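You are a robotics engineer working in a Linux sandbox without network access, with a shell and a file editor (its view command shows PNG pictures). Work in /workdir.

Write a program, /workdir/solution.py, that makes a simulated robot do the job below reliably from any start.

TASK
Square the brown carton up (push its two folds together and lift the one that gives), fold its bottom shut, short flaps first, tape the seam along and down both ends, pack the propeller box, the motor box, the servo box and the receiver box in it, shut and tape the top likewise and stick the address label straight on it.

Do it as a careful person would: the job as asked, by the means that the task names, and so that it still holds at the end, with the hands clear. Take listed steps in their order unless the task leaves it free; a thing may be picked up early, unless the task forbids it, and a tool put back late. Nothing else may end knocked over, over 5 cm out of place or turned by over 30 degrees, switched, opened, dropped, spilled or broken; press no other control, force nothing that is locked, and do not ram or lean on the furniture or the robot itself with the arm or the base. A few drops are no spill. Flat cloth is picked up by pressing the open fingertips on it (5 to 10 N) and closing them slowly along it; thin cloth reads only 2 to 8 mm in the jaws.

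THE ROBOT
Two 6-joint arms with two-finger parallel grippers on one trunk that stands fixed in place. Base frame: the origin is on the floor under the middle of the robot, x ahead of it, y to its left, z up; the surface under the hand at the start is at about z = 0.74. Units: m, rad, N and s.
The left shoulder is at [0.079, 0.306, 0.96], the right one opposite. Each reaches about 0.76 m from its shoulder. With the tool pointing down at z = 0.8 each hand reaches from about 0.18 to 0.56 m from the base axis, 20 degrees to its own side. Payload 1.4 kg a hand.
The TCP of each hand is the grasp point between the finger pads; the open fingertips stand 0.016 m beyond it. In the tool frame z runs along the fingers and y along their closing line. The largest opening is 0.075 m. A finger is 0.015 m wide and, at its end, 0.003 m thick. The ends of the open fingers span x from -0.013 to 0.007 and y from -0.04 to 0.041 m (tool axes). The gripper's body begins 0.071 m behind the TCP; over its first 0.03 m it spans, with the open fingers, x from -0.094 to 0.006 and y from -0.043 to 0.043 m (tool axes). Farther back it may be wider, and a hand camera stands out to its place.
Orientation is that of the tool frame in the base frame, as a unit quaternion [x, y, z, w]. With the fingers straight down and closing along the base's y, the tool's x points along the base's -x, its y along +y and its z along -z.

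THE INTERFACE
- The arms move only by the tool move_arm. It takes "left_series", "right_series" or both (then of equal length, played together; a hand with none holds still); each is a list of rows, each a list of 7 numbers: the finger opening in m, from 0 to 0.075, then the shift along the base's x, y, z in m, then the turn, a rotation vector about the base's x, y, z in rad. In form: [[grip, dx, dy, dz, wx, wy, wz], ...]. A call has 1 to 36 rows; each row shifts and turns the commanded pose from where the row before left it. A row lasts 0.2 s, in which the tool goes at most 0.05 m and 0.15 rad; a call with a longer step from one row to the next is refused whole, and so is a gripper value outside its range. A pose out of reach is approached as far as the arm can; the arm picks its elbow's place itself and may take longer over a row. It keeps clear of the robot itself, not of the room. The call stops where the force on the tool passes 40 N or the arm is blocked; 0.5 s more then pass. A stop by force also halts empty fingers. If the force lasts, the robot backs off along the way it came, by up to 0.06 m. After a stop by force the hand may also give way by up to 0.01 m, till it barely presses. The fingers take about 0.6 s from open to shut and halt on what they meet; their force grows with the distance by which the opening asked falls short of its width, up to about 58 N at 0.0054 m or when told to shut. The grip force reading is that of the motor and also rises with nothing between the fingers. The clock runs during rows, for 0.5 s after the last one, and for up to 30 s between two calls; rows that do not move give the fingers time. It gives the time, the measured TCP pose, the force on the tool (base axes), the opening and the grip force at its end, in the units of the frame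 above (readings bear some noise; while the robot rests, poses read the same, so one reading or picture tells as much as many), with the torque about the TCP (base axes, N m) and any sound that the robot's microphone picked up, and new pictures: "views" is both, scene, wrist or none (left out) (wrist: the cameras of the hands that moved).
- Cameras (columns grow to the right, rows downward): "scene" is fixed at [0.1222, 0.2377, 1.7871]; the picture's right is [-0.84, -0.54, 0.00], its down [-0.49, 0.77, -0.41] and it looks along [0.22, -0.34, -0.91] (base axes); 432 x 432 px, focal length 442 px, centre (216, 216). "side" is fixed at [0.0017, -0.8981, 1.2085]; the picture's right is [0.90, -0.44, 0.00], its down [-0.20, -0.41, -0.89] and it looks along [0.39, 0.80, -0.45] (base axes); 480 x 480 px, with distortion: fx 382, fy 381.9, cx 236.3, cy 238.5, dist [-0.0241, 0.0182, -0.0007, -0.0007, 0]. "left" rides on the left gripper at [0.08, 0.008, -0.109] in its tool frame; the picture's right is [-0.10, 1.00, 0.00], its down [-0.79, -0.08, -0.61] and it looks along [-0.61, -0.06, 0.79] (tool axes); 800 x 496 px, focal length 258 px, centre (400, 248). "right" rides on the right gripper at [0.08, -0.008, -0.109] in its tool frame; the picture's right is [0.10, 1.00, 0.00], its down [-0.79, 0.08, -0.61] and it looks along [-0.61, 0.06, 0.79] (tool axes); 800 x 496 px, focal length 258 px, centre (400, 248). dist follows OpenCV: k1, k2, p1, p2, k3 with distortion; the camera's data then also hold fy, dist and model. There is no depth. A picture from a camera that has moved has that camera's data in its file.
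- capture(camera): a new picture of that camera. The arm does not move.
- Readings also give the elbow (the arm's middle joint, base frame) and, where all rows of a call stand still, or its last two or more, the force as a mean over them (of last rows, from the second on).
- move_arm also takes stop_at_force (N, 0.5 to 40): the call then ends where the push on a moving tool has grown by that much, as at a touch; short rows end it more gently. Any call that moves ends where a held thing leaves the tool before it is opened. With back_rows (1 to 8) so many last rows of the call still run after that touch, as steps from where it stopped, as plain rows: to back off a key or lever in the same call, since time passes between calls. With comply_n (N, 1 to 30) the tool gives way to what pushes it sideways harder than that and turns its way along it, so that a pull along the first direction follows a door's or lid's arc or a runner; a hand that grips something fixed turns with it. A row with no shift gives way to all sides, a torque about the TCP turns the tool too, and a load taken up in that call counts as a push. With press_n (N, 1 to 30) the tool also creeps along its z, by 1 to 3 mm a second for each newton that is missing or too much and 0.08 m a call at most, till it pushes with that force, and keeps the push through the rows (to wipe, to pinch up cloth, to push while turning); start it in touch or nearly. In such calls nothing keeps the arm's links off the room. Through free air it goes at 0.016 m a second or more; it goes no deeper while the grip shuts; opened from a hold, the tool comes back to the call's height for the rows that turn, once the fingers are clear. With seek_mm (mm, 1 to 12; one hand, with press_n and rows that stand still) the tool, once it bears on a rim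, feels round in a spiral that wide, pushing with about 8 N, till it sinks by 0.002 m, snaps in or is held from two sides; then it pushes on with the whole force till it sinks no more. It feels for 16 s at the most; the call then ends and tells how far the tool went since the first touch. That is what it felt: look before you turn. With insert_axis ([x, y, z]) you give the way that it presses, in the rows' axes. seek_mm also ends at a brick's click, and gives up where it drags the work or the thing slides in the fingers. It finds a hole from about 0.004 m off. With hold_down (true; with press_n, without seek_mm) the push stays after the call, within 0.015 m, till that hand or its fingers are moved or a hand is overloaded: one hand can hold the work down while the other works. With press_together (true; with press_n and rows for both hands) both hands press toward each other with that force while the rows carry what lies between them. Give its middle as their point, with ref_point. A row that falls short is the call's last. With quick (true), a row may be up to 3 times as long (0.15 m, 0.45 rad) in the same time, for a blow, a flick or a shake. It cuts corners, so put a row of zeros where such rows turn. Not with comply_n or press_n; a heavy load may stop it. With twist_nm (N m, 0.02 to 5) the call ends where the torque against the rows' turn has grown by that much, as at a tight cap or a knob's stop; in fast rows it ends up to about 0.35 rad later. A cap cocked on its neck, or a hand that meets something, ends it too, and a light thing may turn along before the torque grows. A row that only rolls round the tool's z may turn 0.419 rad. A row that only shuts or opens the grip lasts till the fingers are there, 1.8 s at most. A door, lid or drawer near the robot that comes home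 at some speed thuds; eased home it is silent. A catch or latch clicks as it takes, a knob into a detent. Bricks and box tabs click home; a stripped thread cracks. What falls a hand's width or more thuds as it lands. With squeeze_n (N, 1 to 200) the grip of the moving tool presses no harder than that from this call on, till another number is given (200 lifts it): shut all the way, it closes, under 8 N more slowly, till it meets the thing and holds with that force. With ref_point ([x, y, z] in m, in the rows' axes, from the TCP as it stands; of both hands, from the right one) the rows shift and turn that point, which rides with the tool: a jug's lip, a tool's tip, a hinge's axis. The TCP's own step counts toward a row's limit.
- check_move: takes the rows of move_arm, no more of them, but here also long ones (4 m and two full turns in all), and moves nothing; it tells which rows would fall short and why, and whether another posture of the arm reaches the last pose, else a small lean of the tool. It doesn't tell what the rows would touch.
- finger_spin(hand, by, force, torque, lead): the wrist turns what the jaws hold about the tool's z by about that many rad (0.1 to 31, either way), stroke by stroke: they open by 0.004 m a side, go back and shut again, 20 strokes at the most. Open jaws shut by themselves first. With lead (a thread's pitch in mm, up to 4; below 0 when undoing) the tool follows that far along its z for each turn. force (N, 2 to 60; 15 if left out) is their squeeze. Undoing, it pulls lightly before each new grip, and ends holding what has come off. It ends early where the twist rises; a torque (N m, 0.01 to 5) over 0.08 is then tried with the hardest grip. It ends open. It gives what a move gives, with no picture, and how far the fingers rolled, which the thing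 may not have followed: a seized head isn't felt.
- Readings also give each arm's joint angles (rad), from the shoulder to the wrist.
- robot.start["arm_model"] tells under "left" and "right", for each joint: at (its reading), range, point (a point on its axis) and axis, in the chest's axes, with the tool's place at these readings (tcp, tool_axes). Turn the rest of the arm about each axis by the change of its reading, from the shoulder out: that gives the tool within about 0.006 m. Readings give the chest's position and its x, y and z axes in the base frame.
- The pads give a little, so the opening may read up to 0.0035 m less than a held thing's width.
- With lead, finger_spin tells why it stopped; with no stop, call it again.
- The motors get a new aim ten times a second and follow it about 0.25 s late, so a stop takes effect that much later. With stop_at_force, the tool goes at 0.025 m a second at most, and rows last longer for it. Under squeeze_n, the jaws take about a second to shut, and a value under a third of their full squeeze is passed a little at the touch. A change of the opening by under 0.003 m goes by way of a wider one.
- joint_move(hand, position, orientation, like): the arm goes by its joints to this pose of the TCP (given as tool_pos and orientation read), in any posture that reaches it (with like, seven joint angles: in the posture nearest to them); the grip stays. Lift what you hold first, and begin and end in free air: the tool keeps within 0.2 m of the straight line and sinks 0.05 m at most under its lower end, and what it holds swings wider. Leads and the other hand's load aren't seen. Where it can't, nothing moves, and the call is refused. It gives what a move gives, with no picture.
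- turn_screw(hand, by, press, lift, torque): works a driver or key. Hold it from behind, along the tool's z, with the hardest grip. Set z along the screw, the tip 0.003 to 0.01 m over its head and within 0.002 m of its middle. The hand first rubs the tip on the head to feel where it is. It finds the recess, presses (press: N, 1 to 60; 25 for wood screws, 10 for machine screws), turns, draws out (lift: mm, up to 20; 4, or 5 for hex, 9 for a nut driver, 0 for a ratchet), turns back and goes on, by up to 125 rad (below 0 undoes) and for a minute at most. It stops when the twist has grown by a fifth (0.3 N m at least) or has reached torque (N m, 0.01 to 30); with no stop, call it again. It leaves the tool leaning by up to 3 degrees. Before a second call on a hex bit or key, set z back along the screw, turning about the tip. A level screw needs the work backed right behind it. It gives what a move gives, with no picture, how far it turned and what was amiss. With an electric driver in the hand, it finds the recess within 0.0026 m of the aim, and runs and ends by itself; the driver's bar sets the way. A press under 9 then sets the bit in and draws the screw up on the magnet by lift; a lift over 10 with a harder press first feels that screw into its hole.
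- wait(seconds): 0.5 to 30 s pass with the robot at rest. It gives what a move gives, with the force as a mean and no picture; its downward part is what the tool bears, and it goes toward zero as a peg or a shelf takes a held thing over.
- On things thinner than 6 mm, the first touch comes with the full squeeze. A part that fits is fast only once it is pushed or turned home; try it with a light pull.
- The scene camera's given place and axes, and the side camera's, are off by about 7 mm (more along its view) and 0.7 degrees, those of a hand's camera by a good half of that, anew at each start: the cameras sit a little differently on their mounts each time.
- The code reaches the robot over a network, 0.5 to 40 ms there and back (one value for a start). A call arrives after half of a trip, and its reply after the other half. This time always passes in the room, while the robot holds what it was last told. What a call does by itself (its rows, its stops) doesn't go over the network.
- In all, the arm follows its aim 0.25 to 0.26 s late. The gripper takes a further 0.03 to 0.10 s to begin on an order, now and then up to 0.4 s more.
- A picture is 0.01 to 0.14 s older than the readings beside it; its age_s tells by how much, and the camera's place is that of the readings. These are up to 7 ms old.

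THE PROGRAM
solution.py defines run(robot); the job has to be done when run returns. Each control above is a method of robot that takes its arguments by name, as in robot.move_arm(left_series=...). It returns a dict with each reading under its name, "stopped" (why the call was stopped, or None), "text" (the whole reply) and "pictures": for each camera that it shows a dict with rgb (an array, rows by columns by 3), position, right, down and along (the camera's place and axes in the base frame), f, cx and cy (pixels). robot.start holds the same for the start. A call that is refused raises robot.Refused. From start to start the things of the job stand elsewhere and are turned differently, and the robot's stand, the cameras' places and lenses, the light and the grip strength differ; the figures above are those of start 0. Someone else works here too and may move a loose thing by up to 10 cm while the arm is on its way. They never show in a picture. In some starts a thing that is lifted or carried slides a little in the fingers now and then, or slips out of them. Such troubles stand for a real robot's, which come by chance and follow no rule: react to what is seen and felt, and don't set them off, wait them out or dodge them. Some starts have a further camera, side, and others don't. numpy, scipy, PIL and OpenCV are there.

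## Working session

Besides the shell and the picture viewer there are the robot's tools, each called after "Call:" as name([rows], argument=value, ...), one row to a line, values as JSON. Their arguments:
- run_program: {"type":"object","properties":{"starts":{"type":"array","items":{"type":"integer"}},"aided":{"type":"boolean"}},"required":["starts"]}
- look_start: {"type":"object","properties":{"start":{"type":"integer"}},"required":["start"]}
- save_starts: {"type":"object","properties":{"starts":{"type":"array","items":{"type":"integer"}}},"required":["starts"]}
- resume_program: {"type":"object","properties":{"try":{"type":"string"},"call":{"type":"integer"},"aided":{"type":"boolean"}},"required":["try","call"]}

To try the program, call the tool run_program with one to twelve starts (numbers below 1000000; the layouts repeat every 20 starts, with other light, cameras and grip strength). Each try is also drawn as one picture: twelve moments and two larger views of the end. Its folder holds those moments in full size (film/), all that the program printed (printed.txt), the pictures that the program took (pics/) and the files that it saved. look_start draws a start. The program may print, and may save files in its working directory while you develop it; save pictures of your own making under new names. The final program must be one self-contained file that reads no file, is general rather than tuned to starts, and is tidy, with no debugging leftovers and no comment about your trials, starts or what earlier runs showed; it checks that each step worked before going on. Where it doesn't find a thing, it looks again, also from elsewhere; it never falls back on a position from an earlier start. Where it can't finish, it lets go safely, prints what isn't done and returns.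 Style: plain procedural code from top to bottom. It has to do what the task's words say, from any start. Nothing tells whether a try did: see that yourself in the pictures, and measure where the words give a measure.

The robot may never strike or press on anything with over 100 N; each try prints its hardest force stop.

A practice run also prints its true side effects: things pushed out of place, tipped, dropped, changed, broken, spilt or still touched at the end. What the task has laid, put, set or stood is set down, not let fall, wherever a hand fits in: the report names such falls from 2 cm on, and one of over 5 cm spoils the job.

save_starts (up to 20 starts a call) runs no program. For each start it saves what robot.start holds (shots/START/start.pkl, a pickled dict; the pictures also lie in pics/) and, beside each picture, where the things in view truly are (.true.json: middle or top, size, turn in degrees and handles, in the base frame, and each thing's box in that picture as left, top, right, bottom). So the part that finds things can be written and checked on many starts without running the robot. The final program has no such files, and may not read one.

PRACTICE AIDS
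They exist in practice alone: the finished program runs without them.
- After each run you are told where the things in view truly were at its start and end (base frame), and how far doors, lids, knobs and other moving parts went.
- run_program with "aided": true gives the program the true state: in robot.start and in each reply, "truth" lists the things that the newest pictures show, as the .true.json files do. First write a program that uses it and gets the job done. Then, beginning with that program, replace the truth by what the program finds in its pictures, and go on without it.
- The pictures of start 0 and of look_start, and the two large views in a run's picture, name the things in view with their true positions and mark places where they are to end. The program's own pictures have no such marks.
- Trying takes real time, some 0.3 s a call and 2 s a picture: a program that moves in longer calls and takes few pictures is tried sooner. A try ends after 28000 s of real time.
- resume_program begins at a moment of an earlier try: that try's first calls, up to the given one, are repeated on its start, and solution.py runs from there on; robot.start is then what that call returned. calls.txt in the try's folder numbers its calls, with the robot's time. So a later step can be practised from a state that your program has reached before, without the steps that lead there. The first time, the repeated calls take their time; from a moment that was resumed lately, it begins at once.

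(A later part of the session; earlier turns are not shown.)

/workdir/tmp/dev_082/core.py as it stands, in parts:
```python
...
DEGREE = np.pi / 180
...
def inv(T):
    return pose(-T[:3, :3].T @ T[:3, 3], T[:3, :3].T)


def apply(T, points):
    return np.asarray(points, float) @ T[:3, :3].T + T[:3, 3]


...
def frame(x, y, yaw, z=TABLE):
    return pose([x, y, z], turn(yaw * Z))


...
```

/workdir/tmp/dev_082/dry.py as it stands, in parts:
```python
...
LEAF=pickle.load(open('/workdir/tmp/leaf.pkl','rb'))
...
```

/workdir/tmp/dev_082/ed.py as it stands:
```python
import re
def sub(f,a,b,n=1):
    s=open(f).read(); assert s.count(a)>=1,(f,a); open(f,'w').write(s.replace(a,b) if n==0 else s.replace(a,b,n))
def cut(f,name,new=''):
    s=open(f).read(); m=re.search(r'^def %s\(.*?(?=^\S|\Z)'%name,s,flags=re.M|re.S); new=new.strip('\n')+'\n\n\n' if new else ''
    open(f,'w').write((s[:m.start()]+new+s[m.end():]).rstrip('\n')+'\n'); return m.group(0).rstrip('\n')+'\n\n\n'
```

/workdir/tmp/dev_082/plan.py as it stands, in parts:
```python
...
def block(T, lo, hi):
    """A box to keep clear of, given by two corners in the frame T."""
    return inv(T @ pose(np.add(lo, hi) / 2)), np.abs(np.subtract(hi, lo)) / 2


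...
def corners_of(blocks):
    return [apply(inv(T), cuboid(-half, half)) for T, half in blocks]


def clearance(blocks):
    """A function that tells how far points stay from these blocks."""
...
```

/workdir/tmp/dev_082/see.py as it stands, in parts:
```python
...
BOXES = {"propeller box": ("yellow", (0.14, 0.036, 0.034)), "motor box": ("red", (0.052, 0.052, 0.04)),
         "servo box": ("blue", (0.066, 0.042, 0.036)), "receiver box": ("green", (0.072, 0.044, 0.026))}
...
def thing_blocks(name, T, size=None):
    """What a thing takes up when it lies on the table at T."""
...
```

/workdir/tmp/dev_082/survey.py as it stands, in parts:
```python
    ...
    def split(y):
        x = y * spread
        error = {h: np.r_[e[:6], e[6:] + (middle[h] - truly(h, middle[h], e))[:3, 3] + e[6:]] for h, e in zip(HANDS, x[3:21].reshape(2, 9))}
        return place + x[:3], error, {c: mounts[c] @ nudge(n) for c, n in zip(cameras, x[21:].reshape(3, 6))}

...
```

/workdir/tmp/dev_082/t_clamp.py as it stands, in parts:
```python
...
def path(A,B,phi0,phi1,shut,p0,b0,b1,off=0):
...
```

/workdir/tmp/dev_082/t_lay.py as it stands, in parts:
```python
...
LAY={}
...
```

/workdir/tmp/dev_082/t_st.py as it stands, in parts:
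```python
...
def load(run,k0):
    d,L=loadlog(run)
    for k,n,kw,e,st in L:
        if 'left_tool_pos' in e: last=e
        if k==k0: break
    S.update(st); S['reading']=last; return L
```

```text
truly, at the start (base frame, m): brown carton middle [0.31, -0.116, 0.742], turned -85.0 degrees; propeller box middle [0.51, -0.138, 0.757], turned -84.0 degrees; brown carton inside top [0.265, -0.12, 0.828], turned -85.0 degrees; motor box middle [0.274, 0.072, 0.76], turned 132.0 degrees; servo box middle [0.419, 0.217, 0.758], turned -99.0 degrees; receiver box middle [0.382, 0.086, 0.753], turned -18.0 degrees; address label middle [0.535, 0.111, 0.815], turned -130.0 degrees; brown carton front top flap middle [0.403, -0.108, 0.742], turned to 0.0 degrees (shut 90.0, open 0.0); brown carton back wall middle [0.325, -0.286, 0.752], turned to 178.0 degrees (shut 90.0, open 0.0); brown carton left wall middle [0.306, -0.081, 0.749], turned to 2.0 degrees (shut 90.0, open 0.0); brown carton left top flap middle [0.396, -0.073, 0.749], turned to 0.0 degrees (shut 90.0, open 0.0); brown carton back top flap middle [0.418, -0.277, 0.752], turned to 0.0 degrees (shut 90.0, open 0.0); brown carton front bottom flap middle [0.216, -0.125, 0.742], turned to 0.0 degrees (shut 90.0, open 0.0); brown carton left bottom flap middle [0.217, -0.089, 0.749], turned to 0.0 degrees (shut 90.0, open 0.0); brown carton back bottom flap middle [0.231, -0.294, 0.752], turned to 0.0 degrees (shut 90.0, open 0.0); red tape gun middle [0.337, -0.476, 0.769], turned 3.0 degrees
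truly, at the end (base frame, m): brown carton middle [0.468, -0.141, 0.792], turned -61.0 degrees; propeller box middle [0.43, -0.152, 0.764], turned 119.0 degrees; brown carton inside top [0.392, -0.183, 0.748], turned -61.0 degrees; motor box middle [0.369, -0.189, 0.765], turned 120.0 degrees; servo box middle [0.371, -0.193, 0.803], turned 121.0 degrees; receiver box middle [0.424, -0.159, 0.794], turned -61.0 degrees; address label middle [0.432, -0.165, 0.845], turned -151.0 degrees; red tape gun middle [0.237, -0.554, 0.769], turned -9.0 degrees; brown carton right top flap middle [0.43, -0.255, 0.839], turned to 90.0 degrees (shut 90.0, open 0.0); brown carton back wall middle [0.319, -0.23, 0.792], turned to 92.1 degrees (shut 90.0, open 0.0); brown carton right wall middle [0.452, -0.293, 0.792], turned to 87.9 degrees (shut 90.0, open 0.0); brown carton back top flap middle [0.357, -0.209, 0.843], turned to 89.9 degrees (shut 90.0, open 0.0); brown carton back bottom flap middle [0.357, -0.209, 0.742], turned to 90.0 degrees (shut 90.0, open 0.0); brown carton front top flap middle [0.43, -0.162, 0.843], turned to 90.2 degrees (shut 90.0, open 0.0); brown carton left top flap middle [0.357, -0.116, 0.839], turned to 89.9 degrees (shut 90.0, open 0.0); washing basket middle [0.394, -0.852, 0.775], turned 167.0 degrees
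truly, parts that move: brown carton front top flap turns from 90 (shut) to 0 (open) degrees: 0 at the start, -1.5 to 90.3 on the way, 90.2 at the end; brown carton back wall turns from 90 (shut) to 0 (open) degrees: 178 at the start, 45 to 178 on the way, 92.1 at the end; brown carton left wall turns from 90 (shut) to 0 (open) degrees: 2 at the start, 2 to 135 on the way, 87.9 at the end; brown carton left top flap turns from 90 (shut) to 0 (open) degrees: 0 at the start, 0 to 96.7 on the way, 89.9 at the end; brown carton back top flap turns from 90 (shut) to 0 (open) degrees: 0 at the start, -2 to 90.3 on the way, 89.9 at the end; brown carton front bottom flap turns from 90 (shut) to 0 (open) degrees: 0 at the start, -1.5 to 90.4 on the way, 90 at the end; brown carton left bottom flap turns from 90 (shut) to 0 (open) degrees: 0 at the start, -21 to 153.3 on the way, 89.7 at the end; brown carton back bottom flap turns from 90 (shut) to 0 (open) degrees: 0 at the start, -1.5 to 90.3 on the way, 90 at the end

start 219: the program ran to its end; ended at 1202 s after 712 calls; force stops 0; side effects: none; picture: runs/082_start219/film.png
truly, at the start (base frame, m): brown carton middle [0.401, -0.138, 0.742], turned -103.0 degrees; propeller box middle [0.577, -0.265, 0.757], turned -105.0 degrees; brown carton inside top [0.357, -0.129, 0.828], turned -103.0 degrees; motor box middle [0.328, 0.049, 0.76], turned -144.0 degrees; servo box middle [0.328, 0.205, 0.758], turned -128.0 degrees; receiver box middle [0.494, 0.19, 0.753], turned 86.0 degrees; address label middle [0.581, 0.093, 0.815], turned -103.0 degrees; brown carton front bottom flap middle [0.309, -0.118, 0.742], turned to 0.0 degrees (shut 90.0, open 0.0); brown carton left bottom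 flap middle [0.321, -0.084, 0.749], turned to 0.0 degrees (shut 90.0, open 0.0); brown carton back bottom flap middle [0.272, -0.284, 0.752], turned to 0.0 degrees (shut 90.0, open 0.0); brown carton left wall middle [0.409, -0.104, 0.749], turned to 2.0 degrees (shut 90.0, open 0.0); brown carton back wall middle [0.364, -0.304, 0.752], turned to 178.0 degrees (shut 90.0, open 0.0); brown carton right bottom flap middle [0.268, -0.319, 0.745], turned to -0.0 degrees (shut 90.0, open 0.0); brown carton right wall middle [0.356, -0.339, 0.745], turned to 2.0 degrees (shut 90.0, open 0.0); brown carton front top flap middle [0.493, -0.159, 0.742], turned to 0.0 degrees (shut 90.0, open 0.0); brown carton left top flap middle [0.496, -0.124, 0.749], turned to 0.0 degrees (shut 90.0, open 0.0)
truly, at the end (base frame, m): brown carton middle [0.469, -0.126, 0.792], turned -64.0 degrees; propeller box middle [0.431, -0.14, 0.764], turned 116.0 degrees; brown carton inside top [0.391, -0.163, 0.748], turned -64.0 degrees; motor box middle [0.369, -0.169, 0.763], turned -155.0 degrees; servo box middle [0.367, -0.172, 0.801], turned 117.0 degrees; receiver box middle [0.426, -0.142, 0.794], turned 116.0 degrees; address label middle [0.427, -0.15, 0.845], turned -155.0 degrees; red tape gun middle [0.353, -0.563, 0.769], turned 9.0 degrees; brown carton right top flap middle [0.424, -0.238, 0.839], turned to 90.0 degrees (shut 90.0, open 0.0); brown carton right wall middle [0.444, -0.276, 0.792], turned to 87.8 degrees (shut 90.0, open 0.0); brown carton back top flap middle [0.354, -0.188, 0.843], turned to 89.9 degrees (shut 90.0, open 0.0); brown carton back wall middle [0.315, -0.206, 0.792], turned to 92.2 degrees (shut 90.0, open 0.0); brown carton right bottom flap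 middle [0.424, -0.238, 0.745], turned to 89.7 degrees (shut 90.0, open 0.0); brown carton back bottom flap middle [0.354, -0.188, 0.742], turned to 90.0 degrees (shut 90.0, open 0.0); brown carton front top flap middle [0.43, -0.145, 0.843], turned to 90.2 degrees (shut 90.0, open 0.0); brown carton left top flap middle [0.359, -0.095, 0.839], turned to 90.0 degrees (shut 90.0, open 0.0)
truly, parts that move: brown carton front bottom flap turns from 90 (shut) to 0 (open) degrees: 0 at the start, -1.5 to 90.4 on the way, 90 at the end; brown carton left bottom flap turns from 90 (shut) to 0 (open) degrees: 0 at the start, -22.6 to 153.5 on the way, 89.7 at the end; brown carton back bottom flap turns from 90 (shut) to 0 (open) degrees: 0 at the start, -1.3 to 90.3 on the way, 90 at the end; brown carton left wall turns from 90 (shut) to 0 (open) degrees: 2 at the start, 2 to 135 on the way, 87.8 at the end; brown carton back wall turns from 90 (shut) to 0 (open) degrees: 178 at the start, 45 to 178 on the way, 92.2 at the end; brown carton right bottom flap turns from 90 (shut) to 0 (open) degrees: -0 at the start, -0.8 to 147.3 on the way, 89.7 at the end; brown carton right wall turns from 90 (shut) to 0 (open) degrees: 2 at the start, 2 to 135 on the way, 87.8 at the end; brown carton front top flap turns from 90 (shut) to 0 (open) degrees: 0 at the start, -1.5 to 90.3 on the way, 90.2 at the end

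start 220: the program ran to its end; ended at 1254 s after 721 calls; force stops 0; side effects: none; picture: runs/082_start220/film.png
truly, at the start (base frame, m): brown carton middle [0.351, -0.188, 0.742], turned -103.0 degrees; propeller box middle [0.527, -0.315, 0.757], turned -105.0 degrees; brown carton inside top [0.307, -0.179, 0.828], turned -103.0 degrees; motor box middle [0.255, -0.001, 0.76], turned -68.0 degrees; servo box middle [0.357, 0.136, 0.758], turned -91.0 degrees; receiver box middle [0.425, 0.016, 0.753], turned 159.0 degrees; address label middle [0.531, 0.043, 0.815], turned -103.0 degrees; brown carton back wall middle [0.314, -0.354, 0.752], turned to 178.0 degrees (shut 90.0, open 0.0); brown carton back top flap middle [0.405, -0.375, 0.752], turned to 0.0 degrees (shut 90.0, open 0.0); brown carton back bottom flap middle [0.222, -0.334, 0.752], turned to 0.0 degrees (shut 90.0, open 0.0); brown carton front top flap middle [0.443, -0.209, 0.742], turned to 0.0 degrees (shut 90.0, open 0.0); brown carton left wall middle [0.359, -0.154, 0.749], turned to 2.0 degrees (shut 90.0, open 0.0); brown carton left top flap middle [0.446, -0.174, 0.749], turned to 0.0 degrees (shut 90.0, open 0.0); brown carton front bottom flap middle [0.259, -0.168, 0.742], turned to 0.0 degrees (shut 90.0, open 0.0); brown carton left bottom flap middle [0.271, -0.134, 0.749], turned to 0.0 degrees (shut 90.0, open 0.0); red tape gun middle [0.29, -0.611, 0.769], turned -3.0 degrees
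truly, at the end (base frame, m): brown carton middle [0.467, -0.129, 0.792], turned -66.0 degrees; propeller box middle [0.425, -0.135, 0.764], turned 115.0 degrees; brown carton inside top [0.388, -0.165, 0.748], turned -66.0 degrees; motor box middle [0.369, -0.17, 0.763], turned 24.0 degrees; servo box middle [0.365, -0.167, 0.801], turned 114.0 degrees; receiver box middle [0.422, -0.143, 0.794], turned 115.0 degrees; address label middle [0.424, -0.146, 0.845], turned -156.0 degrees; red tape gun middle [0.301, -0.6, 0.769], turned 0.0 degrees; brown carton right top flap middle [0.421, -0.24, 0.839], turned to 89.9 degrees (shut 90.0, open 0.0); brown carton right wall middle [0.44, -0.279, 0.792], turned to 87.9 degrees (shut 90.0, open 0.0); brown carton back top flap middle [0.351, -0.188, 0.843], turned to 89.9 degrees (shut 90.0, open 0.0); brown carton back wall middle [0.312, -0.206, 0.792], turned to 92.1 degrees (shut 90.0, open 0.0); brown carton back bottom flap middle [0.351, -0.188, 0.742], turned to 90.0 degrees (shut 90.0, open 0.0); brown carton front top flap middle [0.428, -0.147, 0.843], turned to 90.2 degrees (shut 90.0, open 0.0); brown carton left top flap middle [0.358, -0.095, 0.839], turned to 89.9 degrees (shut 90.0, open 0.0)
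truly, parts that move: brown carton back wall turns from 90 (shut) to 0 (open) degrees: 178 at the start, 45 to 178 on the way, 92.1 at the end; brown carton back top flap turns from 90 (shut) to 0 (open) degrees: 0 at the start, 0 to 90.3 on the way, 89.9 at the end; brown carton back bottom flap turns from 90 (shut) to 0 (open) degrees: 0 at the start, -0.7 to 90.3 on the way, 90 at the end; brown carton front top flap turns from 90 (shut) to 0 (open) degrees: 0 at the start, -1.3 to 90.3 on the way, 90.2 at the end; brown carton left wall turns from 90 (shut) to 0 (open) degrees: 2 at the start, 2 to 135 on the way, 87.9 at the end; brown carton left top flap turns from 90 (shut) to 0 (open) degrees: 0 at the start, 0 to 93.7 on the way, 89.9 at the end; brown carton front bottom flap turns from 90 (shut) to 0 (open) degrees: 0 at the start, -1.5 to 90.3 on the way, 90 at the end; brown carton left bottom flap turns from 90 (shut) to 0 (open) degrees: 0 at the start, -21.9 to 150.7 on the way, 89.7 at the end

start 221: the program ran to its end; ended at 1232 s after 754 calls; force stops 0; side effects: none; picture: runs/082_start221/film.png
truly, at the start (base frame, m): brown carton middle [0.351, 0.012, 0.742], turned -103.0 degrees; propeller box middle [0.527, -0.115, 0.757], turned -105.0 degrees; brown carton inside top [0.307, 0.021, 0.828], turned -103.0 degrees; motor box middle [0.291, 0.357, 0.76], turned -96.0 degrees; servo box middle [0.386, 0.182, 0.758], turned -29.0 degrees; receiver box middle [0.397, 0.271, 0.753], turned -80.0 degrees; address label middle [0.531, 0.243, 0.815], turned -103.0 degrees; brown carton back wall middle [0.314, -0.154, 0.752], turned to 178.0 degrees (shut 90.0, open 0.0); brown carton back bottom flap middle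 [0.222, -0.134, 0.752], turned to 0.0 degrees (shut 90.0, open 0.0); brown carton back top flap middle [0.405, -0.175, 0.752], turned to 0.0 degrees (shut 90.0, open 0.0); brown carton left wall middle [0.359, 0.046, 0.749], turned to 2.0 degrees (shut 90.0, open 0.0); brown carton front bottom flap middle [0.259, 0.032, 0.742], turned to 0.0 degrees (shut 90.0, open 0.0); brown carton front top flap middle [0.443, -0.009, 0.742], turned to 0.0 degrees (shut 90.0, open 0.0); brown carton left bottom flap middle [0.271, 0.066, 0.749], turned to 0.0 degrees (shut 90.0, open 0.0); brown carton left top flap middle [0.446, 0.026, 0.749], turned to 0.0 degrees (shut 90.0, open 0.0); label feeder middle [0.557, 0.237, 0.777], turned -103.0 degrees
truly, at the end (base frame, m): brown carton middle [0.479, -0.111, 0.792], turned -64.0 degrees; propeller box middle [0.432, -0.123, 0.764], turned -61.0 degrees; brown carton inside top [0.401, -0.149, 0.748], turned -64.0 degrees; motor box middle [0.38, -0.153, 0.765], turned 115.0 degrees; servo box middle [0.38, -0.158, 0.803], turned -62.0 degrees; receiver box middle [0.431, -0.125, 0.794], turned -63.0 degrees; address label middle [0.439, -0.129, 0.845], turned -153.0 degrees; red tape gun middle [0.437, -0.46, 0.769], turned 30.0 degrees; brown carton right top flap middle [0.436, -0.223, 0.839], turned to 89.9 degrees (shut 90.0, open 0.0); washing basket middle [0.394, -0.752, 0.775], turned 167.0 degrees; brown carton right wall middle [0.456, -0.261, 0.792], turned to 87.7 degrees (shut 90.0, open 0.0); brown carton back wall middle [0.326, -0.193, 0.792], turned to 92.3 degrees (shut 90.0, open 0.0); brown carton back top flap middle [0.365, -0.174, 0.843], turned to 89.9 degrees (shut 90.0, open 0.0); folded t-shirt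 middle [0.013, -0.727, 0.769], turned 169.0 degrees; label feeder middle [0.557, 0.237, 0.777], turned -102.0 degrees; folded t-shirt middle [0.022, -0.732, 0.749], turned 166.0 degrees
truly, parts that move: brown carton back wall turns from 90 (shut) to 0 (open) degrees: 178 at the start, 45 to 178 on the way, 92.3 at the end; brown carton back bottom flap turns from 90 (shut) to 0 (open) degrees: 0 at the start, 0 to 90.3 on the way, 90 at the end; brown carton back top flap turns from 90 (shut) to 0 (open) degrees: 0 at the start, -0.9 to 90.3 on the way, 89.9 at the end; brown carton left wall turns from 90 (shut) to 0 (open) degrees: 2 at the start, 2 to 135 on the way, 87.7 at the end; brown carton front bottom flap turns from 90 (shut) to 0 (open) degrees: 0 at the start, -1 to 90.3 on the way, 90 at the end; brown carton front top flap turns from 90 (shut) to 0 (open) degrees: 0 at the start, -1.5 to 90.3 on the way, 90.2 at the end; brown carton left bottom flap turns from 90 (shut) to 0 (open) degrees: 0 at the start, -20.8 to 147.3 on the way, 89.7 at the end; brown carton left top flap turns from 90 (shut) to 0 (open) degrees: 0 at the start, 0 to 92.8 on the way, 89.9 at the end

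start 222: the program ran to its end; ended at 1183 s after 697 calls; force stops 0; side effects: none; picture: runs/082_start222/film.png
truly, at the start (base frame, m): brown carton middle [0.401, -0.038, 0.742], turned -103.0 degrees; propeller box middle [0.577, -0.165, 0.757], turned -105.0 degrees; brown carton inside top [0.357, -0.029, 0.828], turned -103.0 degrees; motor box middle [0.305, 0.18, 0.76], turned 82.0 degrees; servo box middle [0.456, 0.267, 0.758], turned -66.0 degrees; receiver box middle [0.465, 0.155, 0.753], turned 115.0 degrees; address label middle [0.581, 0.193, 0.815], turned -103.0 degrees; red tape gun middle [0.34, -0.461, 0.769], turned -3.0 degrees; brown carton right wall middle [0.356, -0.239, 0.745], turned to 2.0 degrees (shut 90.0, open 0.0); brown carton right bottom flap middle [0.268, -0.219, 0.745], turned to -0.0 degrees (shut 90.0, open 0.0); brown carton back wall middle [0.364, -0.204, 0.752], turned to 178.0 degrees (shut 90.0, open 0.0); brown carton back bottom flap middle [0.272, -0.184, 0.752], turned to 0.0 degrees (shut 90.0, open 0.0); brown carton right top flap middle [0.444, -0.258, 0.745], turned to -0.0 degrees (shut 90.0, open 0.0); brown carton back top flap middle [0.455, -0.225, 0.752], turned to 0.0 degrees (shut 90.0, open 0.0); folded t-shirt middle [0.063, -0.777, 0.769], turned 169.0 degrees; folded t-shirt middle [0.072, -0.782, 0.749], turned 166.0 degrees
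truly, at the end (base frame, m): brown carton middle [0.47, -0.099, 0.792], turned -64.0 degrees; propeller box middle [0.428, -0.109, 0.764], turned -64.0 degrees; brown carton inside top [0.392, -0.137, 0.748], turned -64.0 degrees; motor box middle [0.371, -0.139, 0.765], turned 27.0 degrees; servo box middle [0.373, -0.148, 0.803], turned -62.0 degrees; receiver box middle [0.426, -0.118, 0.794], turned -64.0 degrees; address label middle [0.433, -0.121, 0.845], turned -154.0 degrees; red tape gun middle [0.307, -0.462, 0.769], turned 12.0 degrees; brown carton right top flap middle [0.426, -0.211, 0.839], turned to 90.0 degrees (shut 90.0, open 0.0); brown carton right wall middle [0.446, -0.249, 0.792], turned to 87.8 degrees (shut 90.0, open 0.0); brown carton back wall middle [0.317, -0.18, 0.792], turned to 92.2 degrees (shut 90.0, open 0.0); brown carton back top flap middle [0.356, -0.161, 0.843], turned to 90.0 degrees (shut 90.0, open 0.0); folded t-shirt middle [0.063, -0.777, 0.769], turned 169.0 degrees; brown carton right bottom flap middle [0.426, -0.211, 0.745], turned to 89.7 degrees (shut 90.0, open 0.0); folded t-shirt middle [0.072, -0.782, 0.749], turned 166.0 degrees; washing basket middle [0.444, -0.802, 0.775], turned 167.0 degrees
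truly, parts that move: brown carton right wall turns from 90 (shut) to 0 (open) degrees: 2 at the start, 2 to 135 on the way, 87.8 at the end; brown carton right bottom flap turns from 90 (shut) to 0 (open) degrees: -0 at the start, -0.9 to 150 on the way, 89.7 at the end; brown carton back wall turns from 90 (shut) to 0 (open) degrees: 178 at the start, 45 to 178 on the way, 92.2 at the end; brown carton back bottom flap turns from 90 (shut) to 0 (open) degrees: 0 at the start, -0.7 to 90.3 on the way, 90 at the end; brown carton right top flap turns from 90 (shut) to 0 (open) degrees: -0 at the start, -0 to 131.3 on the way, 90 at the end; brown carton back top flap turns from 90 (shut) to 0 (open) degrees: 0 at the start, -0.8 to 90.3 on the way, 90 at the end; brown carton left bottom flap turns from 90 (shut) to 0 (open) degrees: 0 at the start, -21.5 to 151.5 on the way, 89.7 at the end; brown carton left wall turns from 90 (shut) to 0 (open) degrees: 2 at the start, 2 to 135 on the way, 87.8 at the end

start 223: the program ran to its end; ended at 1217 s after 705 calls; force stops 0; side effects: none; picture: runs/082_start223/film.png
truly, at the start (base frame, m): brown carton middle [0.467, -0.09, 0.742], turned -109.0 degrees; propeller box middle [0.627, -0.215, 0.757], turned -105.0 degrees; brown carton inside top [0.424, -0.076, 0.828], turned -109.0 degrees; motor box middle [0.373, 0.153, 0.76], turned 88.0 degrees; servo box middle [0.468, 0.234, 0.758], turned -178.0 degrees; receiver box middle [0.479, 0.101, 0.753], turned 39.0 degrees; address label middle [0.668, 0.096, 0.815], turned -81.0 degrees; red tape gun middle [0.357, -0.515, 0.769], turned -2.0 degrees; brown carton right bottom flap middle [0.315, -0.255, 0.745], turned to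 -0.0 degrees (shut 90.0, open 0.0); brown carton right wall middle [0.4, -0.285, 0.745], turned to 2.0 degrees (shut 90.0, open 0.0); brown carton back bottom flap middle [0.323, -0.221, 0.752], turned to 0.0 degrees (shut 90.0, open 0.0); brown carton back wall middle [0.412, -0.251, 0.752], turned to 178.0 degrees (shut 90.0, open 0.0); brown carton right top flap middle [0.485, -0.314, 0.745], turned to -0.0 degrees (shut 90.0, open 0.0); brown carton back top flap middle [0.5, -0.282, 0.752], turned to 0.0 degrees (shut 90.0, open 0.0); folded t-shirt middle [0.113, -0.827, 0.769], turned 169.0 degrees; folded t-shirt middle [0.122, -0.832, 0.749], turned 166.0 degrees
truly, at the end (base frame, m): brown carton middle [0.479, -0.127, 0.792], turned -65.0 degrees; propeller box middle [0.439, -0.133, 0.764], turned 116.0 degrees; brown carton inside top [0.4, -0.164, 0.748], turned -65.0 degrees; motor box middle [0.379, -0.167, 0.763], turned 26.0 degrees; servo box middle [0.378, -0.171, 0.801], turned -61.0 degrees; receiver box middle [0.433, -0.143, 0.794], turned 115.0 degrees; address label middle [0.439, -0.149, 0.845], turned -155.0 degrees; red tape gun middle [0.37, -0.457, 0.769], turned 49.0 degrees; brown carton right top flap middle [0.433, -0.238, 0.839], turned to 90.0 degrees (shut 90.0, open 0.0); brown carton right wall middle [0.453, -0.277, 0.792], turned to 88.1 degrees (shut 90.0, open 0.0); brown carton back wall middle [0.324, -0.205, 0.792], turned to 91.9 degrees (shut 90.0, open 0.0); brown carton back top flap middle [0.363, -0.187, 0.843], turned to 90.0 degrees (shut 90.0, open 0.0); brown carton back bottom flap middle [0.363, -0.187, 0.742], turned to 90.0 degrees (shut 90.0, open 0.0); folded t-shirt middle [0.113, -0.827, 0.769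], turned 169.0 degrees; brown carton front top flap middle [0.44, -0.145, 0.843], turned to 90.2 degrees (shut 90.0, open 0.0); folded t-shirt middle [0.122, -0.832, 0.749], turned 166.0 degrees
truly, parts that move: brown carton right bottom flap turns from 90 (shut) to 0 (open) degrees: -0 at the start, -1.2 to 146.9 on the way, 89.7 at the end; brown carton right wall turns from 90 (shut) to 0 (open) degrees: 2 at the start, 2 to 94 on the way, 88.1 at the end; brown carton back bottom flap turns from 90 (shut) to 0 (open) degrees: 0 at the start, 0 to 90.3 on the way, 90 at the end; brown carton back wall turns from 90 (shut) to 0 (open) degrees: 178 at the start, 45 to 178 on the way, 91.9 at the end; brown carton right top flap turns from 90 (shut) to 0 (open) degrees: -0 at the start, -0 to 132.3 on the way, 90 at the end; brown carton back top flap turns from 90 (shut) to 0 (open) degrees: 0 at the start, -0.9 to 90.3 on the way, 90 at the end; brown carton left bottom flap turns from 90 (shut) to 0 (open) degrees: 0 at the start, -21.1 to 151.6 on the way, 89.7 at the end; brown carton front bottom flap turns from 90 (shut) to 0 (open) degrees: 0 at the start, 0 to 90.3 on the way, 90 at the end
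```

```bash
cd /workdir/runs/082_start212; sed -n 330,336p calls.txt | cut -c1-200; ls pics | tail -6; ls pics | wc -l; cat pics/$(ls pics | tail -2 | head -1) | tr -d ' \n' | cut -c1-500; echo; cat ../082_*/printed.txt | head; ls pics/*.png | sed 's/pics.//; s/.png//; s/_scene/s/; s/_left/l/; s/_right/r/' | tr '\n' ' '
```

```text
330 559.7 s move_arm
331 559.7 s capture
332 561.3 s move_arm
333 562.9 s move_arm
334 564.2 s move_arm
335 566.5 s move_arm
336 568.9 s move_arm
751_left.json
751_left.png
752_right.json
752_right.png
755_scene.json
755_scene.png
250
{"position":[0.1924,0.056,1.8083],"right":[0.0099,-1.0,0.0],"down":[-0.9726,-0.0096,-0.2321],"along":[0.2321,0.0023,-0.9727],"f":370.6,"cx":216.0,"cy":216.0,"age_s":0.122}

000l 000r 000s 000_side 003s 005l 008l 010l 012l 015l 017l 019l 022l 026r 029r 031r 034r 036r 039r 041r 044r 046s 048r 050s 052r 055s 057l 059s 065r 084r 092r 110r 120s 157l 158r 161s 169s 184l 185r 188s 196s 212l 213r 217s 222s 229l 230r 233s 241s 248l 249r 252s 255r 262s 268r 320l 321r 325s 327r 329r 331r 340s 353l 354r 358s 365s 378l 379r 383s 388r 398s 412r 413s 416l 417r 420s 425r 438s 452r 453s 456l 457r 460s 464l 480l 484r 497s 510r 511s 514l 515r 518s 521r 539r 545r 556s 571r 572s 575l 576r 579s 586s 592l 593r 596s 601s 637l 638r 641s 644r 651s 657r 706l 707r 710s 712r 715l 717s 721s 722l 731s 732s 751l 752r 755s 
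```

```bash
cd /workdir/dev; cat > ver.py <<'E'
import sys,glob,json,os,cv2,numpy as np
def crop(f,P,r,n=150):
    c=json.load(open(f[:-4]+'.json')); im=cv2.imread(f); eye=np.array(c['position']); R=np.array([c['right'],c['down'],c['along']])
    d=P-eye; D=np.linalg.norm(d); d/=D; up=np.array([0,0,1.]) if 'scene' not in f else np.array([.9,.44,0]); x=np.cross(d,up); x/=np.linalg.norm(x); y=np.cross(d,x)
    g=np.linspace(-r,r,n); Q=(D*d+g[None,:,None]*x+g[:,None,None]*y)@R.T
    m=(Q[...,:2]/np.maximum(Q[...,2:],1e-3)*c['f']+[c['cx'],c['cy']]).astype(np.float32)
    o=cv2.remap(im,m[...,0],m[...,1],cv2.INTER_CUBIC); return np.clip(o*(190/max(60,np.percentile(o[...,2][40:110,40:110],80))),0,255).astype(np.uint8)
rows=[]
for d in sorted(glob.glob(f'/workdir/runs/{sys.argv[1]}*')):
    F=sorted(glob.glob(d+'/pics/*.png'),key=lambda f:int(os.path.basename(f).split('_')[0])); N=[int(os.path.basename(f).split('_')[0]) for f in F]
    gaps=[i for i in range(1,len(F)-2) if N[i]-N[i-1]>35 and 'right' in F[i-1] and 'scene' in F[i-2] and 'left' in F[i]]
    bottom=[i for i in gaps if N[gaps[-1]]-N[i]>250][-1]
    C=np.array([0.393,-0.165,0.79]); n=np.array([-.44,.9,0]); ims=[crop(F[bottom+2],C+[0,0,.13],.17),crop([f for f in F if 'scene' in f][-1],C+[0,0,.05],.17)]
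    for s in (1,-1):
        P=C+s*.123*n
        def q(f):
            c=json.load(open(f[:-4]+'.json')); v=np.array(c['position'])-P; v/=np.linalg.norm(v); return v@n*s-(v@c['along']>-0.75)
        ims.append(crop(max([f for f in F[gaps[-1]:] if 'scene' not in f],key=q),P,.115))
    r=np.hstack(ims); cv2.putText(r,d[-3:],(2,14),0,.5,(0,255,255),2); rows.append(r)
if len(rows)%2: rows.append(rows[0]*0)
h=len(rows)//2; cv2.imwrite('/workdir/tmp/ver.png',np.hstack([np.vstack(rows[:h]),np.vstack(rows[h:])]))
E
python3 ver.py 082 && echo ok
```

```text
ok
```

View /workdir/tmp/ver.png

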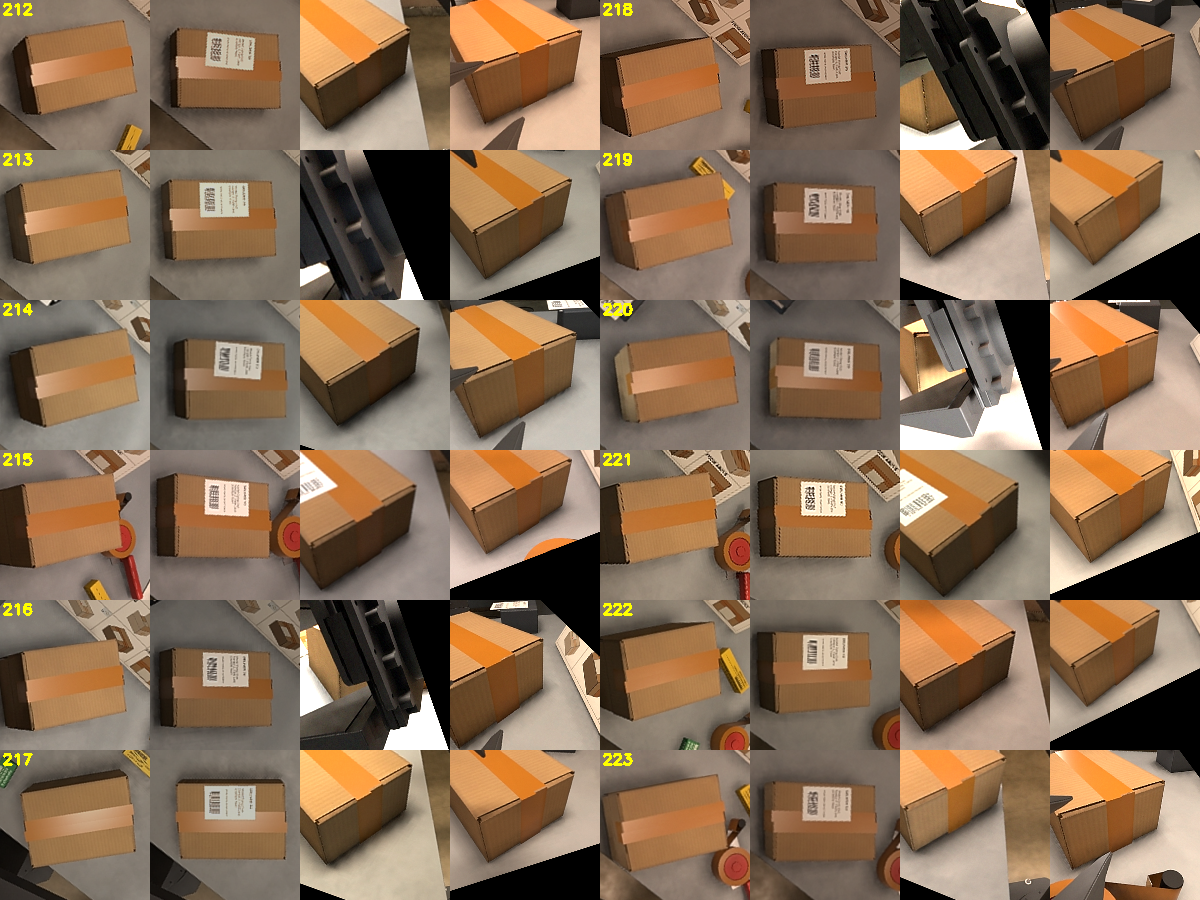

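```bash
cd /workdir/dev; python3 - <<'E'
s=open('ver.py').read()
s=s.replace("return v@n*s-(v@c['along']>-0.75)","return v@n*s-(v@c['along']>-0.8)-(v@c['down']>-0.05)")
s=s.replace("np.percentile(o[...,2][40:110,40:110],80)","np.percentile(o[...,2][40:110,40:110],80) if 'scene' in f else 1.3*np.median(o[...,2][70:90,55:95])").replace("max(60,","max(30,")
s=s.replace("r=np.hstack(ims);","r=np.hstack(ims if len(sys.argv)<3 else ims[2:3]);")
s=s.replace("h=len(rows)//2; cv2","h=len(rows)//2\nif len(sys.argv)>2: cv2.imwrite('/workdir/tmp/ver.png',np.vstack([np.hstack(rows[:h]),np.hstack(rows[h:])]))\nelse: cv2")
open('ver.py','w').write(s)
E
python3 ver.py 082 left && echo ok
```

```text
ok
```

View /workdir/tmp/ver.png

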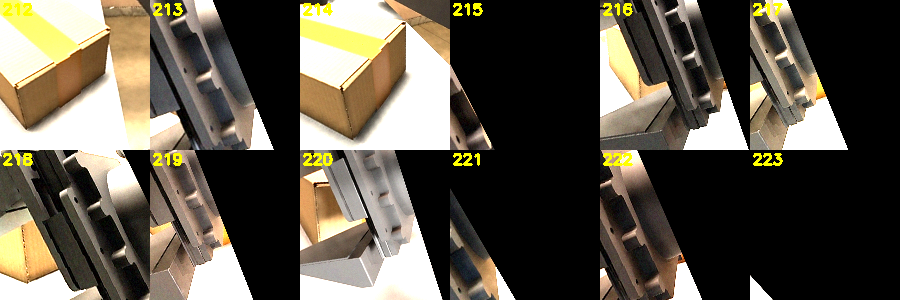

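```bash
cd /workdir/dev; sed -i "s/(v@c\['along'\]>-0.8)-(v@c\['down'\]>-0.05)/(v@c['along']>-0.65)-3*(v@c['down']>-0.05)/" ver.py; python3 ver.py 082 left && echo ok
```

```text
ok
```

View /workdir/tmp/ver.png

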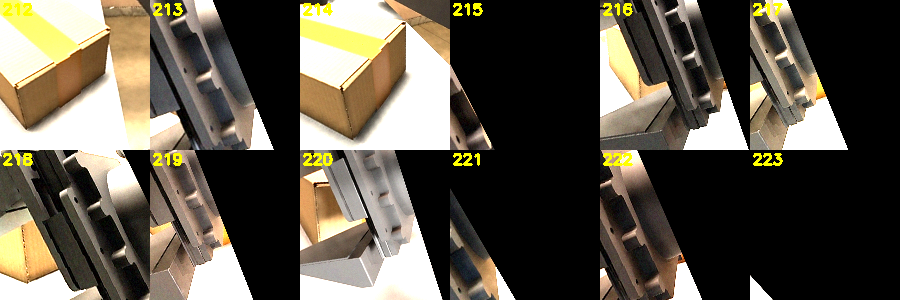

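```bash
cd /workdir/dev; sed -i "s/3\*(v@c\['down'\]>-0.05)/3*(v@c['down']<0.05)/" ver.py; python3 ver.py 082 left && echo ok
```

```text
ok
```

View /workdir/tmp/ver.png

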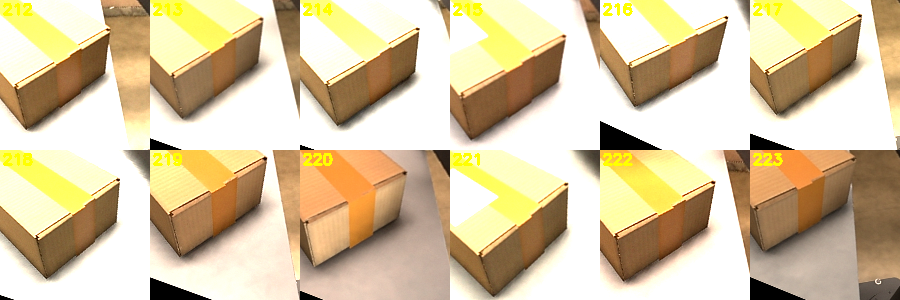

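```bash
cd /workdir/dev; cat D; cat dry.py | cut -c1-220
```

```text
#!/bin/bash
# D "layouts" "layouts": two dry runs side by side
cd /workdir/dev; export OMP_NUM_THREADS=1 OPENBLAS_NUM_THREADS=1
python3 dry.py $1 > ../tmp/d1.txt 2>&1 & python3 dry.py $2 > ../tmp/d2.txt 2>&1; wait
cat ../tmp/d1.txt ../tmp/d2.txt | grep "^==" | cut -c1-420; cat ../tmp/d1.txt ../tmp/d2.txt | grep -v "^==" | sort | cut -c1-150
"""dry.py LAYOUT...: the whole job against a robot that tracks perfectly, with faked vision."""
import sys,os,time,pickle,traceback
sys.path.insert(0,'/workdir/dev')
import numpy as np, build
from t_lay import LAY
np.set_printoptions(precision=3,suppress=True,linewidth=200)
LEAF=pickle.load(open('/workdir/tmp/leaf.pkl','rb'))
GUN={11:dict(centre=[0.325,-0.469],yaw=4)}
VERB=os.environ.get('V')
def dry(n,seed=0):
    G={}; exec(compile(build.joined(True).replace('-0.003 < sunk < 0.012','True').replace('tail < 0.03','False'),'lib','exec'),G); globals().update({k:v for k,v in G.items() if not k.startswith('__')})
    K,th=LAY[n]; rng=np.random.default_rng(n+100*seed); true={}
    for name in BOXES: t=th[name]; true[name]=frame(*t['centre'][:2],np.radians(t['yaw']))
    t=th['address label']; true['label']=frame(*t['centre'][:2],np.radians(t['yaw']+90))
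    t=th.get('red tape gun') or GUN.get(n); true['gun']=frame(*t['centre'][:2],np.radians(t['yaw'])) if t and not seed else K@frame(rng.uniform(-0.03,0.05),rng.uniform(-0.34,-0.275),np.radians(rng.uniform(-16,10)),0)
    start=pickle.load(open(f'/workdir/shots/{n}/start.pkl','rb')); notes={}; out=[]
    def where_():
        return '<'.join([f.name for f in traceback.extract_stack() if f.filename=='lib' and f.name not in('run','attempt','play','go','go_both','<lambda>','<genexpr>','<dictcomp>','<listcomp>')][::-1][:3])
    class Fake:
        Refused=KeyboardInterrupt
        def __init__(s): s.start=start; s.r={k:v for k,v in start.items() if k!='pictures'}; s.r.update(stopped=None,text=''); s.T={h:as_read(h,start) for h in HANDS}; s.calls=0
        def move_arm(s,**kw):
            w=where_(); s.calls+=1
            for i in range(max(len(kw.get(h+'_series',[])) for h in HANDS)):
                B={}
                for h in HANDS:
                    if h+'_series' in kw:
                        row=kw[h+'_series'][i]; s.T[h]=pose(s.T[h][:3,3]+row[1:4],turn(row[4:])@s.T[h][:3,:3]); g=row[0]
                        if g<0.005 and h in S['held']: g=s.r[h+'_finger_gap']
                        elif g<0.005 and w.startswith('take'):
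                            name=sys._getframe(3).f_locals['name']; g=BOXES[name][1][1] if name in BOXES else 0.022
                        elif g<0.005: g=0.002
                        s.r[h+'_finger_gap']=g
                    q,room=joints(h,s.T[h]); B[h]=P,r=balls(h,q,s.r[h+'_finger_gap'])
                    if h+'_series' not in kw: continue
                    def low(k,v): notes[(w,h[0],k)]=min(notes.get((w,h[0],k),1),v)
                    if room<0.02: low('J%d'%np.minimum(q-LIMITS[:,0],LIMITS[:,1]-q).argmin(),room)
                    for name,bl in S['world'].items():
                        if name=='carton' and not any(k in w.split('<')[0] for k in('travel','take','release','lower','put','peel')) or name in BOXES and w.startswith(('take','settle<take','put')) or name=='gun' and w.st
                        d=clearance(bl)(P)-r
                        if name=='table':
                            d[len(d)-11-len(S['load'][h]):-11]=1
                            if 'fold' in w or 'drag' in w or 'bend_over' in w: d[[0,1,12,13]]=1
                        if d.min()<(0.004 if name!='carton' else -0.003): low(name,d.min())
                d=(np.linalg.norm(B['left'][0][:,None]-B['right'][0],axis=2)-B['left'][1][:,None]-B['right'][1]).min()
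                if d<0.004: notes[(w,'b','arms')]=min(notes.get((w,'b','arms'),1),d)
            for h in HANDS:
                s.r[h+'_tool_pos']=list(s.T[h][:3,3]); s.r[h+'_orientation']=list(Rotation.from_matrix(s.T[h][:3,:3]).as_quat())
            s.r['t']+=0.5+0.2*(i+1); return dict(s.r)
        def joint_move(s,**kw): return dict(s.r)
        def wait(s,seconds): s.r['t']+=seconds; return dict(s.r)
    def survey():
        go_both([parking("left")],[parking("right")],{h:OPEN for h in HANDS})
        S['edges0']=np.vstack([__import__('scipy.spatial').spatial.ConvexHull(apply(frame(*LEAF[n][:2],-13*DEGREE),[[x,y,0] for x in(-0.467,0.15) for y in(-0.45,0.47)])[:,:2]).equations,[1,0,-0.71]]); S['world']['unseen'
    def spot(name,views,near,span):
        if span==0.02: return False
        if name in S['things']: true[name]=S['things'][name][0]
        note(name,true[name],BOXES[name][1] if name in BOXES else None); return True
    def fit_carton(views,x,search): return x,1,0
    real=G['require']
    def require(c,m):
        if 'roller' not in m and 'fold does' not in m: real(c,m)
    def dbg(*a):
        if a[0]=='pitch': out.append(str(a[1]).replace(' ',''))
        if a[0]=='move': out.append(f'{a[1][:3]}:{a[2][0]}{a[3]}->{np.round(a[4][:2]*1e3).astype(int)}{np.degrees(a[4][2]):.0f}')
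        if a[0]=='trouble' and os.environ.get('STOP'):
            pickle.dump({k:v for k,v in S.items() if k!='robot'},open('/workdir/tmp/S.pkl','wb')); tb=sys.exc_info()[2]
            while tb.tb_next:
                tb=tb.tb_next; print(tb.tb_frame.f_code.co_name,tb.tb_lineno,{k:v for k,v in tb.tb_frame.f_locals.items() if k in('hand','name','hold','T','q','room','grip','goal')})
            print(*out,sys.exc_info()[1],flush=True); os._exit(0)
        if a[0]=='trouble': out.append('TROUBLE '+traceback.format_exc().strip().splitlines()[-1]+' @'+'<'.join([f.name for f in traceback.extract_tb(sys.exc_info()[2])][::-1][:5]))
        if a[0]=='carton':
            for name,(T,size) in S['things'].items():
                if name in S['world']:
                    d=clearance(S['world']['carton'])(apply(T,footprint(name,size))).min()
                    if d<0.008: notes[(where_(),'c',name)]=d
            d=clearance(S['world']['stand']+S['world']['leaflet'])(carton_faces(S['carton']).reshape(-1,3)).min()
            if d<0.015 and shear()<80: notes[(where_(),'c','room')]=d
    put0=G['release']
    def stowed(name): return name not in S['world'] and name not in [v[0] for v in S['held'].values()]
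    G.update(table_edges=lambda v:S['edges0'],check_things=lambda v:0,grip_is_good=lambda:1,survey=survey,spot=spot,look=lambda *a:None,fit_carton=fit_carton,card_area=lambda *a:0,check_unmoved=lambda:0,require=require,t
    DBG[0]=dbg; t0=time.time(); F=Fake(); G['run'](F)
    print(f'== {n} t={F.r["t"]:.0f} calls={F.calls} cpu={time.time()-t0:.0f}',*out,flush=True)
    return notes
if __name__=='__main__':
    allnotes={}
    for a in sys.argv[1:]:
        try:
            for k,v in dry(int(a)%20,int(a)//20).items(): allnotes.setdefault(k,[]).append((a,v))
        except Exception: print(a,traceback.format_exc()[-500:]); break
    for k,v in allnotes.items(): print(*k,' '.join(f'{a}:{x*(100 if k[2][0]=="J" else 1000):.0f}' for a,x in v))
```

```bash
cd /workdir/dev; python3 - <<'E'
from ed import *
sub('dry.py',"    start=pickle.load(open(f'/workdir/shots/{n}/start.pkl','rb'))",'''    if seed>=5:
        def borrowed(key,extra=0):
            while True:
                m=int(rng.integers(20)); t=LAY[m][1].get(key)
                if t: return frame(*(np.array(t['centre'][:2])-LEAF[m][:2]+LEAF[n][:2]+rng.uniform(-.02,.02,2)),np.radians(t['yaw']+extra+rng.uniform(-8,8)))
        K0=K
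        while True:
            K=frame(*(K0[:2,3]+rng.uniform(-.025,.025,2)),np.radians(rng.uniform(-24,6)))
            if not 0.25<K[0,3]<0.475: continue
            true={name:borrowed(name,0 if name[0]=='p' else rng.uniform(0,180)) for name in BOXES}; true['label']=borrowed('address label',90); true['gun']=borrowed('red tape gun')
            bl={name:thing_blocks(name,T,BOXES[name][1] if name in BOXES else None) for name,T in true.items()}; bl['c']=[block(K,(-.136,-.205,0),(.136,.205,.02))]
            pts={name:np.vstack([np.linspace(p,q,8) for c in corners_of(b) for p in c for q in c]) for name,b in bl.items()}
            inside=all(apply(inv(frame(*LEAF[n][:2],-13*DEGREE)),p)[:,0].min()>-0.467 for p in pts.values())
            if inside and all(clearance(bl[a])(pts[b]).min()>0.015 for a in bl for b in bl if a!=b): break
    start=pickle.load(open(f'/workdir/shots/{n}/start.pkl','rb'))''')
E
export OMP_NUM_THREADS=1 OPENBLAS_NUM_THREADS=1; mkdir -p ../tmp/syn; (seq 100 147 | xargs -P2 -I{} sh -c 'timeout 500 python3 dry.py {} > ../tmp/syn/{}.txt 2>&1' >/dev/null 2>&1 &) ; sleep 100; cat ../tmp/syn/*.txt | grep -v "^release\|^lower" | cut -c1-200 | head; python3 build.py dev - 0
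```

```text
== 0 t=961 calls=434 cpu=15 gun:r(180, 0, 0)->[ 240 -640]-10 pro:r(0, 0, 0)->[ 480 -560]60 mot:l(0, 0, 0)->[280  40]60 [6,0] [18,0] rec:l(0, -15, 0)->[300  80]30 (-20,90)
press_down<tape_off<tape_seam b arms 100:0
take<move<fetch l label 100:2
== 1 t=965 calls=446 cpu=15 gun:r(180, -15, 0)->[ 460 -440]-10 pro:r(180, 0, 0)->[ 240 -400]90 [30,0] gun:r(180, 0, 0)->[ 380 -420]30 mot:l(0, 0, 0)->[260 100]-0 ser:l(0, 0, 0)->[260  80]30 rec:l(0, 0
take<move<make_room r stand 101:-2
press_down<tape_off<tape_seam b arms 101:0
== 2 t=960 calls=431 cpu=22 [0,12] gun:r(180, -10, 0)->[ 380 -420]30 pro:r(180, -15, 0)->[ 280 -260]120 mot:r(90, 15, 8)->[ 240 -220]-0 ser:l(180, 20, 0)->[ 240 -220]90 rec:l(0, 0, 0)->[320 120]-0 (20
sink<meet_folds<open_up r gun 102:-0
press_down<tape_off<tape_seam b arms 102:0
== 3 t=920 calls=415 cpu=14 gun:r(180, 0, 0)->[ 280 -500]10 pro:r(180, 0, -16)->[ 540 -520]60 [0,0] ser:l(0, 0, 0)->[360  80]-0 rec:l(0, 20, 0)->[360  80]-0 (0,90)
2472 lines
```

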